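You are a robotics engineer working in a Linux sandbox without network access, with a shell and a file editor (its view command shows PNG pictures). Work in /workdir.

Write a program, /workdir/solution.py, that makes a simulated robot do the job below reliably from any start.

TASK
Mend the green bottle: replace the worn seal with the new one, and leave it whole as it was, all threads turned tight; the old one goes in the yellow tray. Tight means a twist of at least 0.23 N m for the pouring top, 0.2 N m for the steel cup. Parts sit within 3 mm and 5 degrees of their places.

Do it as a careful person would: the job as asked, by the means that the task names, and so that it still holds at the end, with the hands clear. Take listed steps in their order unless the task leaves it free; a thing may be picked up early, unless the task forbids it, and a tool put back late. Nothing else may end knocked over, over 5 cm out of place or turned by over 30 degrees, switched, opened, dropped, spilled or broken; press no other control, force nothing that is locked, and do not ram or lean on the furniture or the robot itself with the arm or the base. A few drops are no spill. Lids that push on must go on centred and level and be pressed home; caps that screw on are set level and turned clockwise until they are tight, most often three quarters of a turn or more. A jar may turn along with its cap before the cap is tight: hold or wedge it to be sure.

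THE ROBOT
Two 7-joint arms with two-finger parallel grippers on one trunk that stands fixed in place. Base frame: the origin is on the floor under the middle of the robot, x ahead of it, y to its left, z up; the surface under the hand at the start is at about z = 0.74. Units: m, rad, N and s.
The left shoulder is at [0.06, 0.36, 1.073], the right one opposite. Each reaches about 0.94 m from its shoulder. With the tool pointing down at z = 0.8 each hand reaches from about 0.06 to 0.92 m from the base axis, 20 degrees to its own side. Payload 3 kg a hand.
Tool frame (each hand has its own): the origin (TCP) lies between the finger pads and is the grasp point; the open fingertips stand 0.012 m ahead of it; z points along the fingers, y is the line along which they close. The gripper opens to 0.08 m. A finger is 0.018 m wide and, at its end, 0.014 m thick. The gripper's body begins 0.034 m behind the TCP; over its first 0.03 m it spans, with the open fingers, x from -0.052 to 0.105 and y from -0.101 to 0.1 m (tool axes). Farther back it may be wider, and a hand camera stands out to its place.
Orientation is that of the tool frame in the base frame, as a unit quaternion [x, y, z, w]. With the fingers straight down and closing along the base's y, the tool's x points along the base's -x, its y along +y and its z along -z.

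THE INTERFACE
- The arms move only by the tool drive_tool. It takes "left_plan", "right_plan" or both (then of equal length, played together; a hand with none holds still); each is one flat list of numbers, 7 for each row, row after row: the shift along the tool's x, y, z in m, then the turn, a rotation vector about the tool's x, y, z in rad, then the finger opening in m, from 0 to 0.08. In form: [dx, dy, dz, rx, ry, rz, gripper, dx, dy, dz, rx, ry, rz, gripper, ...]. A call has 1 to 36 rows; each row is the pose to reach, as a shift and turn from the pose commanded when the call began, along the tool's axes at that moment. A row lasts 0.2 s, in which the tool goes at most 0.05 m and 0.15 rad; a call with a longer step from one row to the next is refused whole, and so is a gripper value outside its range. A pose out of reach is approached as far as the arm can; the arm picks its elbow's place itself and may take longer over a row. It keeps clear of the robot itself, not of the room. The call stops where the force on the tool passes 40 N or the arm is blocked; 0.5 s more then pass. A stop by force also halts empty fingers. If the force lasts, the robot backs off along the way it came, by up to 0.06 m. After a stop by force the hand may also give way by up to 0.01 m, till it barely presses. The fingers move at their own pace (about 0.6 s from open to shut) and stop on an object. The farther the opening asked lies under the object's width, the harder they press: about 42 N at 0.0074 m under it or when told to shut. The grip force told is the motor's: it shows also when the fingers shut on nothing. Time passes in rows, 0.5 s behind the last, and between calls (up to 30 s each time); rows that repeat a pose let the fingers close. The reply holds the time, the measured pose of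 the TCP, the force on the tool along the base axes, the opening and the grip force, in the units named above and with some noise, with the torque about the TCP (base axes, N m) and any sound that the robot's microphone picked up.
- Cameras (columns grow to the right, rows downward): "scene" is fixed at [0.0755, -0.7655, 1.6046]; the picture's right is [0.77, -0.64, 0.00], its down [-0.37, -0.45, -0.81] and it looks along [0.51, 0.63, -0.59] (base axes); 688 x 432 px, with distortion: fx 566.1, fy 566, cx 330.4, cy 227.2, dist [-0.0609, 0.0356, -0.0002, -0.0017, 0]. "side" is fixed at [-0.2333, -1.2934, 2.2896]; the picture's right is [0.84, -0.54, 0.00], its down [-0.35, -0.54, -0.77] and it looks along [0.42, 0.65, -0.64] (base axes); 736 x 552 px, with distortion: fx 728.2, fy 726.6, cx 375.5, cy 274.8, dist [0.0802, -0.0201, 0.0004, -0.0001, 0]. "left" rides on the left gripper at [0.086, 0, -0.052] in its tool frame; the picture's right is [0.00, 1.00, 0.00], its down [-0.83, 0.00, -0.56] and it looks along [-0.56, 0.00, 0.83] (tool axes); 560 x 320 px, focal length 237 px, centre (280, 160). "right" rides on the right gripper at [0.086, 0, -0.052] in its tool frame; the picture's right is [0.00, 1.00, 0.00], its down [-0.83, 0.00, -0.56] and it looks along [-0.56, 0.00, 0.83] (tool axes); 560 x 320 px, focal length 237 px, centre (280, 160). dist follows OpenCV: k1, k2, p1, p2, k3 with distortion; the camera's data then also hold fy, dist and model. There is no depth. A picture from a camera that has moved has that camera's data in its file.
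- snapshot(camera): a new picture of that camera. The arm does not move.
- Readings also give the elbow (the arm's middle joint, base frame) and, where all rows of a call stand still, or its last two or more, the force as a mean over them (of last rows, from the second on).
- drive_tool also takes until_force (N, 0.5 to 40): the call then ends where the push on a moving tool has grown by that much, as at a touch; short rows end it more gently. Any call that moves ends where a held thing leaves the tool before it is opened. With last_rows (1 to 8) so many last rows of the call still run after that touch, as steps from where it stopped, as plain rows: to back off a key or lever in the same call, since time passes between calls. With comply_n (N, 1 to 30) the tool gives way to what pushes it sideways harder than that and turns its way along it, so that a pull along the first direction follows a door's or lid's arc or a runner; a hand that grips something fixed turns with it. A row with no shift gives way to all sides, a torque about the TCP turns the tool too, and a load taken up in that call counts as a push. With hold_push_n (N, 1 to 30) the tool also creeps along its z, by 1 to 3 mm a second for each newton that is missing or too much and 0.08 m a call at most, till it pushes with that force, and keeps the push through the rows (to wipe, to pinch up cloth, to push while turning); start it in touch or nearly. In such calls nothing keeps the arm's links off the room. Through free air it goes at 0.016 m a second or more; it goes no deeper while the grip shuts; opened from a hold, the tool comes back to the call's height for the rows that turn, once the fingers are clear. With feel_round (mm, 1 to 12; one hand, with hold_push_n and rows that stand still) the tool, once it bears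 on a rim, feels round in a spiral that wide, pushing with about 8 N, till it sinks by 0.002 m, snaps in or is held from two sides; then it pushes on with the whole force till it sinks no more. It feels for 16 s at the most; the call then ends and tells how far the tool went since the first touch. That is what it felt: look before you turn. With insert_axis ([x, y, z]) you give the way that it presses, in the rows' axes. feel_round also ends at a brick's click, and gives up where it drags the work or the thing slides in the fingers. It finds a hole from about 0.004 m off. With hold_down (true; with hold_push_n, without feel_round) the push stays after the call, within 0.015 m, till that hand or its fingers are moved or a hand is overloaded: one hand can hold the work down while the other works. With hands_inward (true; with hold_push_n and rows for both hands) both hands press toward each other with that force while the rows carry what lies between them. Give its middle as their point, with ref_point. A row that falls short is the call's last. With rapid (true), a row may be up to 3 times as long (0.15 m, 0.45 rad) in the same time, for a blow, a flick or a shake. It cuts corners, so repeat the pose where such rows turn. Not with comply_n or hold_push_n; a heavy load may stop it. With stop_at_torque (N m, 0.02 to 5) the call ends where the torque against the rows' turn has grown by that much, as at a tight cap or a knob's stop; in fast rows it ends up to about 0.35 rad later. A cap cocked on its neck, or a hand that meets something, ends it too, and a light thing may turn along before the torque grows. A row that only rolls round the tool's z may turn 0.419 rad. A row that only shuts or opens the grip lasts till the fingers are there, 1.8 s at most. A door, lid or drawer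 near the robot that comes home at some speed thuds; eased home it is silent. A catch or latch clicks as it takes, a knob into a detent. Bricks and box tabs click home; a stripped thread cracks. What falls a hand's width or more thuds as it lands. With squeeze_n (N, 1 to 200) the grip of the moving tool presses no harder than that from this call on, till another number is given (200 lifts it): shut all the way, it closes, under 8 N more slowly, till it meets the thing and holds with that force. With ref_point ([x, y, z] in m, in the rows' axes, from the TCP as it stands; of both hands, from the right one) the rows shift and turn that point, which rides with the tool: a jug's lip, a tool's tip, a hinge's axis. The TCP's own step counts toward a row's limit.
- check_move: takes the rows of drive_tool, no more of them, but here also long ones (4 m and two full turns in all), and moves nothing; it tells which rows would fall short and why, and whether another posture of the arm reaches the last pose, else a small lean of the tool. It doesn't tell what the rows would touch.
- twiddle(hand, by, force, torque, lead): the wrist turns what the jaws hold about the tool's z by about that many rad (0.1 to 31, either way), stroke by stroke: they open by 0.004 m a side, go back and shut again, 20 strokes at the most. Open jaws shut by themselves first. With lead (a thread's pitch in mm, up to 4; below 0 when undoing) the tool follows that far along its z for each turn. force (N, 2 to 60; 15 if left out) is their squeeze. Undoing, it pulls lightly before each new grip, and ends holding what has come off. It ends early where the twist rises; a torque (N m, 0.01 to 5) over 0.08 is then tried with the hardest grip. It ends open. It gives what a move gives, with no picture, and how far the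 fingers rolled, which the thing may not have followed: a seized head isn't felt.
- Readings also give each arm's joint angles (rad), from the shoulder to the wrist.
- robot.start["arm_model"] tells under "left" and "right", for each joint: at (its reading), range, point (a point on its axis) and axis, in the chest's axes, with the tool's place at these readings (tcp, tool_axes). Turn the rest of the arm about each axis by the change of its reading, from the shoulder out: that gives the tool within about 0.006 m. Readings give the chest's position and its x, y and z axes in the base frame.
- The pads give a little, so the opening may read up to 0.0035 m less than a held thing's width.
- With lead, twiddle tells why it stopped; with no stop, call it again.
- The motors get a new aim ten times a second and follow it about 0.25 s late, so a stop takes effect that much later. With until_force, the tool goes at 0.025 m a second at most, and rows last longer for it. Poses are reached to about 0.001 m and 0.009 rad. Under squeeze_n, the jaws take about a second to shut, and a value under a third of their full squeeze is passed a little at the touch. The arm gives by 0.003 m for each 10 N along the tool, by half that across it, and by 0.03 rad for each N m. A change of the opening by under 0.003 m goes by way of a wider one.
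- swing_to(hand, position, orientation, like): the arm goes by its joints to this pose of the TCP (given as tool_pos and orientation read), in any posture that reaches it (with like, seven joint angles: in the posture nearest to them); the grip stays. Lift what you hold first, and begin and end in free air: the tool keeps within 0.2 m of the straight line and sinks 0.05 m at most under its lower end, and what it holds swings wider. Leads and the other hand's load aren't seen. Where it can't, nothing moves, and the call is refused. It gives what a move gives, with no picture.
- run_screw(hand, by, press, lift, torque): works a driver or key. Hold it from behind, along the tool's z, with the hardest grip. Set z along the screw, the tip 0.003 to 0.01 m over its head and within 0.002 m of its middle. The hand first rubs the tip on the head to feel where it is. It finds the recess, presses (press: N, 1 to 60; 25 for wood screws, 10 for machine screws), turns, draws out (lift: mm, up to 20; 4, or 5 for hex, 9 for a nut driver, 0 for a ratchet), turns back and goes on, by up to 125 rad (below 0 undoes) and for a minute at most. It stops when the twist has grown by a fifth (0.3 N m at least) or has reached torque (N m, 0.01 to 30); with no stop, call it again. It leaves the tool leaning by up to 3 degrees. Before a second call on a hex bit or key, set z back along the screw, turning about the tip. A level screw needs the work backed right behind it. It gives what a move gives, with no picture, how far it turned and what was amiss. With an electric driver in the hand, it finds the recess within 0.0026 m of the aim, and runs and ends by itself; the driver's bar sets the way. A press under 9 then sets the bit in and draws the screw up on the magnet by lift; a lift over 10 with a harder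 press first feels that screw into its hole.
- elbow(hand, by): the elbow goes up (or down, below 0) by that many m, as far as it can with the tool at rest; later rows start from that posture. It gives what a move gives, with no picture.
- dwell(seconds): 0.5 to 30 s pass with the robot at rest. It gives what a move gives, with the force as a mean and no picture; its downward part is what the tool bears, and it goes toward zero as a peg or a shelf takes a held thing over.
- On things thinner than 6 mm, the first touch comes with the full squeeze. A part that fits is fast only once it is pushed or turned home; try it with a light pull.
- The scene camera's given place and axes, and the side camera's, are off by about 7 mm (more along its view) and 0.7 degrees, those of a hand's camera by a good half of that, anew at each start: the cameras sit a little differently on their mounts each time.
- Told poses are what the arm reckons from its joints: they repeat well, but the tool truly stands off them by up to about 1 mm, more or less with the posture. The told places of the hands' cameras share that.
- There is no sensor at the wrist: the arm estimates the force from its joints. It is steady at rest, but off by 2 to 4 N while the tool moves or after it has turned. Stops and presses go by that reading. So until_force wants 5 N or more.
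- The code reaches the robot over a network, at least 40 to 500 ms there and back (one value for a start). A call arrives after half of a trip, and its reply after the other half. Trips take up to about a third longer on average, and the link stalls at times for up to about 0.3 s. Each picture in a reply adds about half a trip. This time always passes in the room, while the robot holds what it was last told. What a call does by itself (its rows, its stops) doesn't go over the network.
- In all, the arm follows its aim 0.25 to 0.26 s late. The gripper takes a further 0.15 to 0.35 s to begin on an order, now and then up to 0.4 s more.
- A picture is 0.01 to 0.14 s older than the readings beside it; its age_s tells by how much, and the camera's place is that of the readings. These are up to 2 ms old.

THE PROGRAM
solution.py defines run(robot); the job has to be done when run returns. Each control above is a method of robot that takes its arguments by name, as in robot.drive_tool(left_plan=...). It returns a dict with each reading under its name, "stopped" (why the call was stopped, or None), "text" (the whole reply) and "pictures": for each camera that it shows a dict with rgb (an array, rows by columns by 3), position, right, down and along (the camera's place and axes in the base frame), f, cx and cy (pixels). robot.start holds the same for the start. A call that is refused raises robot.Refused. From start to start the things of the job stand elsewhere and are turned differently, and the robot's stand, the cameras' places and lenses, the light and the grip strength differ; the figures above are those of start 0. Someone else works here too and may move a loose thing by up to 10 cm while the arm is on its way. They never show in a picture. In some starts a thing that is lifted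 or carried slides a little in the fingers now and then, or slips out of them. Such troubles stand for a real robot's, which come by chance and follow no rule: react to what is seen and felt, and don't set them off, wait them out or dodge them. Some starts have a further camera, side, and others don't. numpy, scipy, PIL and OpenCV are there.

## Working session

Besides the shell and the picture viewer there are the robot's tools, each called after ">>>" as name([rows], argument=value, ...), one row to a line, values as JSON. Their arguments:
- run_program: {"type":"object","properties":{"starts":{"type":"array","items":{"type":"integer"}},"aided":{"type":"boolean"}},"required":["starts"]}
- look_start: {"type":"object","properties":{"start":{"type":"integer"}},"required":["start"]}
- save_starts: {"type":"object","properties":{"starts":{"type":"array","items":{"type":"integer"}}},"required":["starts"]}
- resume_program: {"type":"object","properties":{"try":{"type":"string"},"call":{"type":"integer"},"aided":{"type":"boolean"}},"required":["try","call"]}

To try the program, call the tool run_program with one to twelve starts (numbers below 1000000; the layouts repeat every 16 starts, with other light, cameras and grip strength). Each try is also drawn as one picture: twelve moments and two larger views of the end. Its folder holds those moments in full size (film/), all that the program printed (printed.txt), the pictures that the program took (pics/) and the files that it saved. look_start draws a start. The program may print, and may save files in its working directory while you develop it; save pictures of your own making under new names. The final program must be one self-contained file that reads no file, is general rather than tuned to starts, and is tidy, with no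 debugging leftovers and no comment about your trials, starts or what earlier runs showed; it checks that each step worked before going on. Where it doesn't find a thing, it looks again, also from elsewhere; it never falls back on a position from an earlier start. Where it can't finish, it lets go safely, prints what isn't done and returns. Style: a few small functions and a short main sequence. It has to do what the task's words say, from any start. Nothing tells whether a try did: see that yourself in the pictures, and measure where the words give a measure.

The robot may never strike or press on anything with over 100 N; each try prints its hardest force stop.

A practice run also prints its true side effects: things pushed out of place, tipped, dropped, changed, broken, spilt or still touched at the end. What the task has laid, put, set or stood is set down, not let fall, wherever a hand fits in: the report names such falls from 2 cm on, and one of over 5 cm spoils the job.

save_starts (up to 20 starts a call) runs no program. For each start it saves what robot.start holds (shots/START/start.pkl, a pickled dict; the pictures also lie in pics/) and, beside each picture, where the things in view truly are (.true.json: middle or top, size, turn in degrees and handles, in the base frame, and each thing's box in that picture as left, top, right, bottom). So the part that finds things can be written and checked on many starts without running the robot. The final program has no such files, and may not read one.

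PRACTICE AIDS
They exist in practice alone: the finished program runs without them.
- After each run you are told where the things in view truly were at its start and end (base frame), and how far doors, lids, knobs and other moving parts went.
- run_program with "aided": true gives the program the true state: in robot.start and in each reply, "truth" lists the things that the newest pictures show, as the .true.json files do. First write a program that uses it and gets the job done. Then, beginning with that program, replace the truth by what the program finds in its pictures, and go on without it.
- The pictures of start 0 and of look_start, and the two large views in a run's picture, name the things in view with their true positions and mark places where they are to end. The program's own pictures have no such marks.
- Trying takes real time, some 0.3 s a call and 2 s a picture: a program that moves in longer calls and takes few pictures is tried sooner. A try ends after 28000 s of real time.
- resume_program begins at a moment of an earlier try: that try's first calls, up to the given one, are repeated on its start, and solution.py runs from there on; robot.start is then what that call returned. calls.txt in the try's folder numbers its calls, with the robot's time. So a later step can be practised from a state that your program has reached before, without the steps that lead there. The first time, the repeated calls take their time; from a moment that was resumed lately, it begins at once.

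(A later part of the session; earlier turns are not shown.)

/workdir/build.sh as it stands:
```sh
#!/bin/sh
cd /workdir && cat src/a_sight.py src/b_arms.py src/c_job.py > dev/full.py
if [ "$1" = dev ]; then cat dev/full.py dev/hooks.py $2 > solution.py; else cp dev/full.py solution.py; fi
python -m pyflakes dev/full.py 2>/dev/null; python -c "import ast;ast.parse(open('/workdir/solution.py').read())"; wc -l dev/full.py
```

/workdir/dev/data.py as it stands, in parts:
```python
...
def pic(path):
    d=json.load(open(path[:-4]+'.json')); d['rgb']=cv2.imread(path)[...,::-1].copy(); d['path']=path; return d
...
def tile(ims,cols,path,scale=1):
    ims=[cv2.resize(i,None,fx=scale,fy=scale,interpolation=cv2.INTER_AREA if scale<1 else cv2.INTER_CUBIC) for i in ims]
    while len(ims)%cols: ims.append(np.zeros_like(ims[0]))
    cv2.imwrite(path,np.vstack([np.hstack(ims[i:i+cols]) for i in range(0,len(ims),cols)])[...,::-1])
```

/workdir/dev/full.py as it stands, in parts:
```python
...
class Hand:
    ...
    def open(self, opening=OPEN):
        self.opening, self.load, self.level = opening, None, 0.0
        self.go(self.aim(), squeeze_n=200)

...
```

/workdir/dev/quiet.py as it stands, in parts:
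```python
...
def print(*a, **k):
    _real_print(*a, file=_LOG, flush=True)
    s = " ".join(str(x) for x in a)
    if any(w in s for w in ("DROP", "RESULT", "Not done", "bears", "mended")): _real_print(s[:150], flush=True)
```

>>> resume_program(try="runs/019_start106", call=233, aided=true)

```text
start 106: the program ran to its end; ended at 393 s after 5 calls; force stops 0; side effects: tea flask is still touched; flask top is still touched; picture: runs/023_start106/film.png
truly, at the start (base frame, m): vacuum bottle middle [0.591, 0.067, 0.808], turned -123.0 degrees; new seal middle [0.736, 0.016, 0.745], turned -147.0 degrees; steel cup middle [0.591, 0.067, 0.881], turned -123.0 degrees; scrap tray top [0.662, 0.198, 0.744], turned -100.0 degrees; yellow tray middle [0.662, 0.198, 0.751], turned -100.0 degrees; seal card middle [0.695, -0.199, 0.743], turned -90.0 degrees; red baby t-shirt middle [0.723, 0.467, 0.76], its own corners (two of the hem, then the upper outer ends) [[0.679, 0.488, 0.741], [0.711, 0.484, 0.742], [0.661, 0.497, 0.743], [0.754, 0.413, 0.741]], the middle of its top edge [0.731, 0.536, 0.742], 28% lying open; leaflet middle [0.894, -0.06, 0.873], turned -92.0 degrees
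truly, at the end (base frame, m): vacuum bottle middle [0.589, 0.066, 0.809], turned -121.0 degrees; new seal middle [0.59, 0.065, 0.86], turned 142.0 degrees; pouring top middle [0.588, 0.067, 0.956], turned -178.0 degrees; steel cup middle [0.44, 0.34, 0.765], turned -77.0 degrees; worn seal middle [0.661, 0.199, 0.749], turned -68.0 degrees; scrap tray top [0.662, 0.198, 0.744], turned -100.0 degrees; yellow tray middle [0.662, 0.198, 0.751], turned -100.0 degrees; seal card middle [0.695, -0.199, 0.743], turned -90.0 degrees; leaflet middle [0.894, -0.06, 0.873], turned -92.0 degrees; red baby t-shirt middle [0.723, 0.467, 0.76], its own corners (two of the hem, then the upper outer ends) [[0.679, 0.488, 0.741], [0.711, 0.484, 0.742], [0.661, 0.497, 0.743], [0.754, 0.413, 0.741]], the middle of its top edge [0.731, 0.536, 0.742], 28% lying open
['left_tool_pos: [0.59, 0.0651, 0.96]', 'left_grip_width: 0.0511', 'left_grip_force: 22.6']
left [('pouring top', [0.588, 0.067, 0.957], 180)]
right [('pouring top', [0.588, 0.067, 0.956], 180)]
scene [('pouring top', [0.588, 0.067, 0.956], 180)]
left [('pouring top', [0.588, 0.067, 0.956], 180)]
right [('pouring top', [0.588, 0.067, 0.956], 180)]
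```

```bash
cd /workdir && python - <<'E'
import glob,os
calls=[l.split() for l in open('runs/019_start106/calls.txt')]
snaps=[c for c in calls if c[-1]=='snapshot']
pics=sorted(os.path.basename(f) for f in glob.glob('runs/019_start106/pics/*.png') if not os.path.basename(f).startswith('000'))
print(len(snaps),len(pics))
for s,p in zip(snaps,pics):
    if 215<int(p[:3])<275: print(s,p)
E
sed -n 180,205p runs/019_start106/calls.txt | tr '\n' ';'
```

```text
95 95
['186', '314.6', 's', 'snapshot'] 221_left.png
['190', '318.7', 's', 'snapshot'] 225_left.png
['194', '324.6', 's', 'snapshot'] 229_left.png
['197', '327.4', 's', 'snapshot'] 233_left.png
['207', '344.4', 's', 'snapshot'] 244_left.png
['210', '347.6', 's', 'snapshot'] 247_left.png
['213', '351.0', 's', 'snapshot'] 250_left.png
['218', '363.9', 's', 'snapshot'] 256_left.png
['223', '373.3', 's', 'snapshot'] 261_left.png
['226', '376.3', 's', 'snapshot'] 264_left.png
['232', '388.8', 's', 'snapshot'] 271_left.png
180 303.5 s snapshot;181 305.1 s drive_tool;182 309.2 s drive_tool;183 311.5 s drive_tool;184 313.2 s drive_tool;185 314.4 s dwell;186 314.6 s snapshot;187 315.9 s drive_tool;188 317.2 s drive_tool;189 318.4 s dwell;190 318.7 s snapshot;191 320.3 s drive_tool;192 323.1 s drive_tool;193 324.4 s dwell;194 324.6 s snapshot;195 326.1 s drive_tool;196 327.2 s dwell;197 327.4 s snapshot;198 331.0 s drive_tool;199 332.6 s drive_tool;200 333.9 s drive_tool;201 336.0 s drive_tool;202 337.4 s drive_tool;203 338.3 s drive_tool;204 340.1 s drive_tool;205 343.0 s drive_tool;
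```

>>> resume_program(try="runs/019_start106", call=201, aided=true)

```text
start 106: the program ran to its end; ended at 338 s after 5 calls; force stops 0; side effects: tea flask is still touched; picture: runs/024_start106/film.png
truly, at the start (base frame, m): vacuum bottle middle [0.591, 0.067, 0.808], turned -123.0 degrees; new seal middle [0.736, 0.016, 0.745], turned -147.0 degrees; steel cup middle [0.591, 0.067, 0.881], turned -123.0 degrees; scrap tray top [0.662, 0.198, 0.744], turned -100.0 degrees; yellow tray middle [0.662, 0.198, 0.751], turned -100.0 degrees; seal card middle [0.695, -0.199, 0.743], turned -90.0 degrees; red baby t-shirt middle [0.723, 0.467, 0.76], its own corners (two of the hem, then the upper outer ends) [[0.679, 0.488, 0.741], [0.711, 0.484, 0.742], [0.661, 0.497, 0.743], [0.754, 0.413, 0.741]], the middle of its top edge [0.731, 0.536, 0.742], 28% lying open; leaflet middle [0.894, -0.06, 0.873], turned -92.0 degrees
truly, at the end (base frame, m): vacuum bottle middle [0.59, 0.066, 0.809], turned -121.0 degrees; new seal middle [0.59, 0.066, 0.86], turned 142.0 degrees; pouring top middle [0.684, 0.319, 0.755], turned -78.0 degrees; steel cup middle [0.44, 0.34, 0.765], turned -77.0 degrees; worn seal middle [0.661, 0.199, 0.749], turned -68.0 degrees; scrap tray top [0.662, 0.198, 0.744], turned -100.0 degrees; yellow tray middle [0.662, 0.198, 0.751], turned -100.0 degrees; seal card middle [0.695, -0.199, 0.743], turned -90.0 degrees; leaflet middle [0.894, -0.06, 0.873], turned -92.0 degrees; red baby t-shirt middle [0.723, 0.467, 0.76], its own corners (two of the hem, then the upper outer ends) [[0.679, 0.488, 0.741], [0.711, 0.484, 0.742], [0.661, 0.497, 0.743], [0.754, 0.413, 0.741]], the middle of its top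 edge [0.731, 0.536, 0.742], 28% lying open
['left_tool_pos: [0.5489, 0.2276, 0.9602]', 'left_grip_width: 0.0259', 'left_grip_force: 0.2', 'stopped in row 7 (left hand): the held thing left the tool; the commanded pose is now the measured one']
left [('pouring top', [0.684, 0.319, 0.755], 180)]
right [('pouring top', [0.684, 0.319, 0.755], 180)]
scene [('pouring top', [0.684, 0.319, 0.755], 180)]
left [('pouring top', [0.684, 0.319, 0.755], 180)]
right [('pouring top', [0.684, 0.319, 0.755], 180)]
```

```bash
cd /workdir && ./build.sh && cat > dev/tumble_data.py <<'E'
import json,glob,os,sys,cv2,numpy as np
sys.path.insert(0,'/workdir/dev')
from data import pic,tile
from scipy.spatial.transform import Rotation as Rot
def load(run):
    m=json.load(open(run+'/meta.json')); cal=[a for a in m if a['tag']=='calib'][0]; k=m.index(cal); m.remove(cal)
    fs=sorted(f for f in glob.glob(run+'/pics/*.png') if not os.path.basename(f).startswith('000'))
    out=[]
    for a,f in list(zip(m,fs))[k:]:
        a['pic']=pic(f); R=Rot.from_quat(a['q']); a['eye']=np.array(a['p'])+R.apply(cal['eye']); a['axes']=R.apply(cal['axes']); a['yaws']=cal['yaws']; a['run']=run; out.append(a)
    return out
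if __name__=='__main__':
    d=load(sys.argv[1]); ims=[]
    for i,a in enumerate(d):
        print(i,a['tag'],a['truth']['pouring top']['tilt'],a['truth']['steel cup']['tilt'])
    sel=[int(x) for x in sys.argv[2].split(',')]
    for i in sel:
        im=d[i]['pic']['rgb'].copy(); cv2.putText(im,str(i),(5,20),0,0.7,(255,255,255),2); ims.append(im)
    tile(ims,3,'/tmp/m.png')
E
python dev/tumble_data.py runs/021_start107 3,4,5,6,7,8,9,10,11,13,14,15 | head -40
```

```text
985 dev/full.py
0 quarter/<module>/_run_code/_run_module_as_main 0 0
1 quarter/<module>/_run_code/_run_module_as_main 84 0
2 quarter/<module>/_run_code/_run_module_as_main 90 0
3 quarter/<module>/_run_code/_run_module_as_main 90 0
4 quarter/<module>/_run_code/_run_module_as_main 90 84
5 quarter/<module>/_run_code/_run_module_as_main 90 90
6 look_round/<module>/_run_code/_run_module_as_main 90 90
7 look_round/<module>/_run_code/_run_module_as_main 90 90
8 look_round/<module>/_run_code/_run_module_as_main 90 90
9 <module>/_run_code/_run_module_as_main 90 90
10 <module>/_run_code/_run_module_as_main 90 90
11 <module>/_run_code/_run_module_as_main 90 90
12 <module>/_run_code/_run_module_as_main 90 90
13 <module>/_run_code/_run_module_as_main 90 90
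14 <module>/_run_code/_run_module_as_main 90 90
15 <module>/_run_code/_run_module_as_main 90 90
16 <module>/_run_code/_run_module_as_main 90 90
17 quarter/<module>/_run_code/_run_module_as_main 90 90
18 quarter/<module>/_run_code/_run_module_as_main 173 90
19 quarter/<module>/_run_code/_run_module_as_main 180 90
20 quarter/<module>/_run_code/_run_module_as_main 180 90
21 quarter/<module>/_run_code/_run_module_as_main 180 173
22 quarter/<module>/_run_code/_run_module_as_main 180 180
23 look_round/<module>/_run_code/_run_module_as_main 180 180
24 look_round/<module>/_run_code/_run_module_as_main 180 180
25 look_round/<module>/_run_code/_run_module_as_main 180 180
26 <module>/_run_code/_run_module_as_main 180 180
27 <module>/_run_code/_run_module_as_main 180 180
28 <module>/_run_code/_run_module_as_main 180 180
29 <module>/_run_code/_run_module_as_main 180 180
30 <module>/_run_code/_run_module_as_main 180 180
31 <module>/_run_code/_run_module_as_main 180 180
32 <module>/_run_code/_run_module_as_main 180 180
33 <module>/_run_code/_run_module_as_main 180 180
34 quarter/<module>/_run_code/_run_module_as_main 180 180
35 quarter/<module>/_run_code/_run_module_as_main 96 180
36 quarter/<module>/_run_code/_run_module_as_main 90 180
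37 quarter/<module>/_run_code/_run_module_as_main 90 180
38 quarter/<module>/_run_code/_run_module_as_main 90 97
39 quarter/<module>/_run_code/_run_module_as_main 90 90
```

View /tmp/m.png

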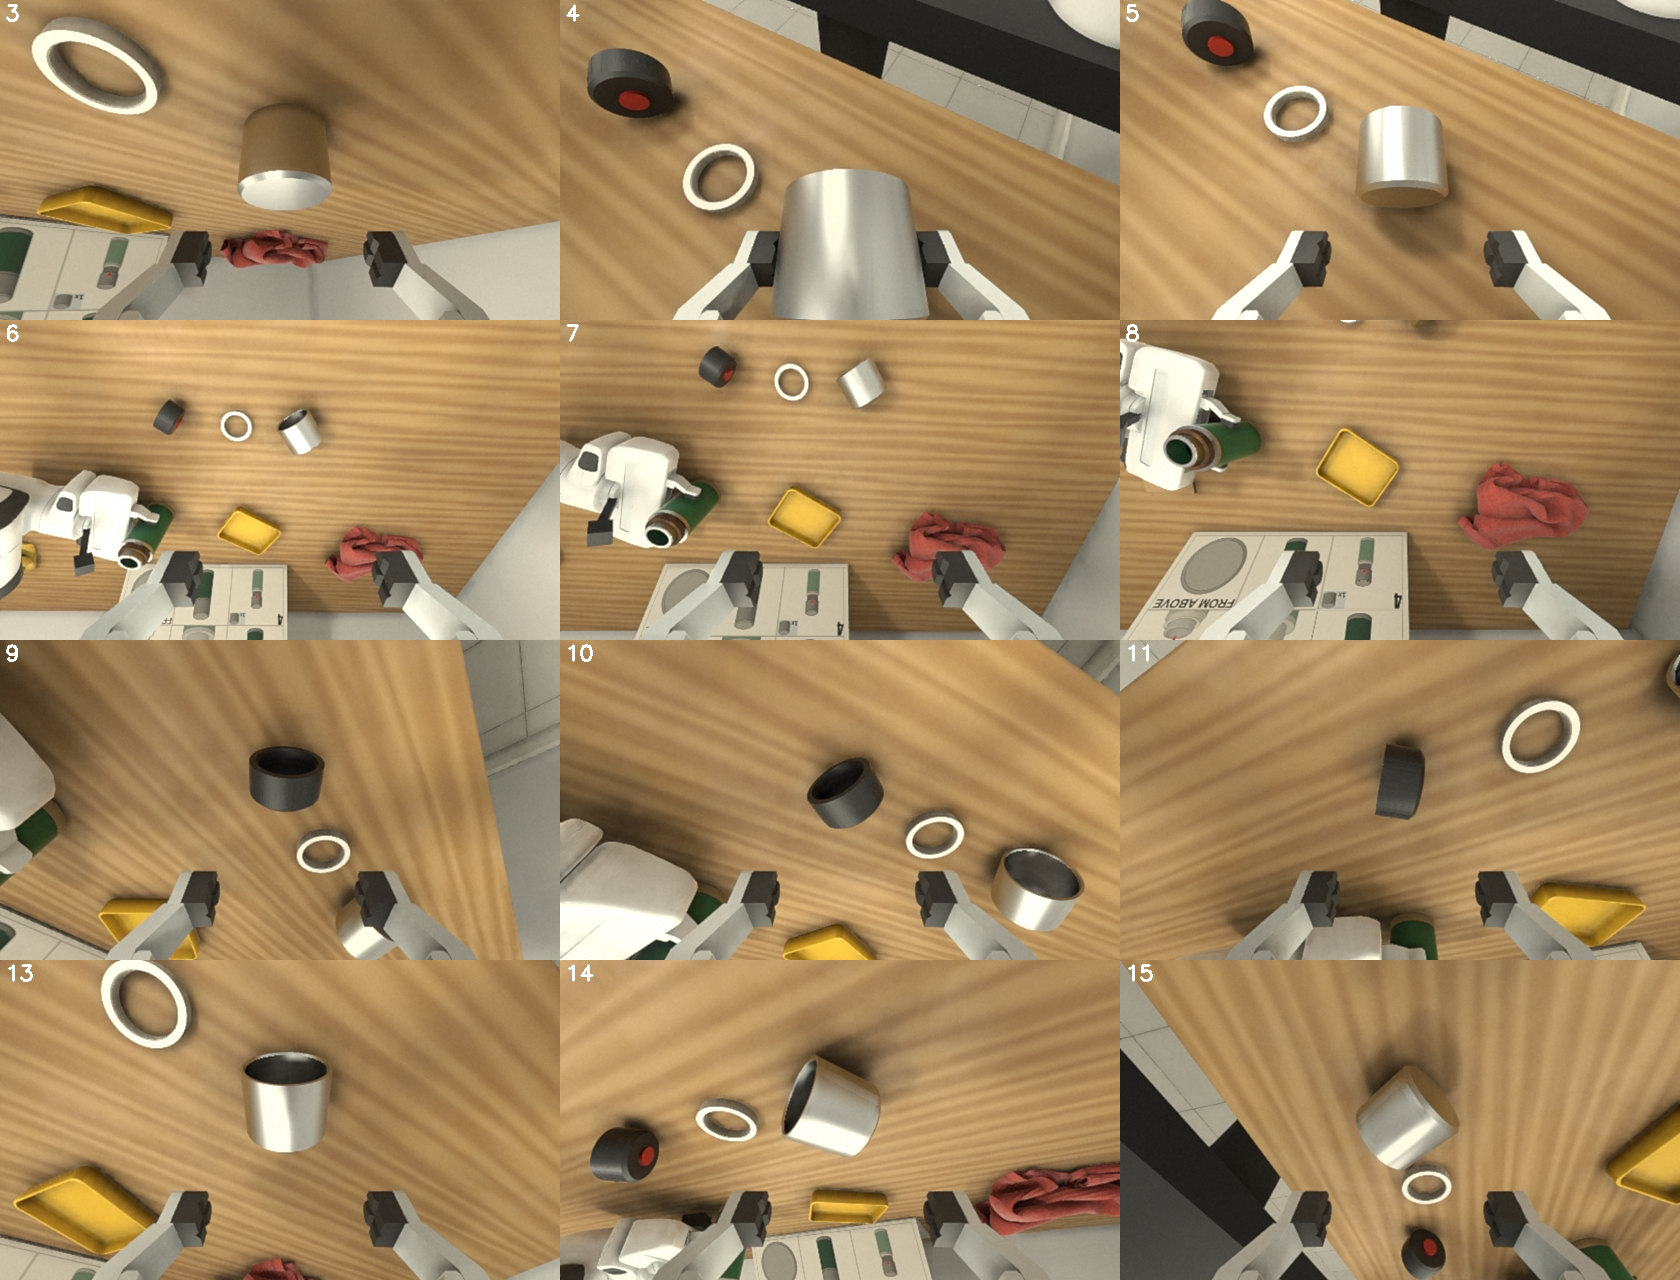

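```bash
cd /workdir && python - <<'E'
import sys; sys.path.insert(0,'dev')
from tumble_data import *
ims=[]
for r,sel in (('107',[23,24,26,30,31,37]),('101',[23,24,30,31,32,37])):
    d=load('runs/021_start'+r)
    for i in sel:
        im=d[i]['pic']['rgb'].copy(); cv2.putText(im,r+' '+str(i),(5,20),0,0.7,(255,255,255),2); ims.append(im)
tile(ims,3,'/tmp/m.png')
E
```

```text
(no output)
```

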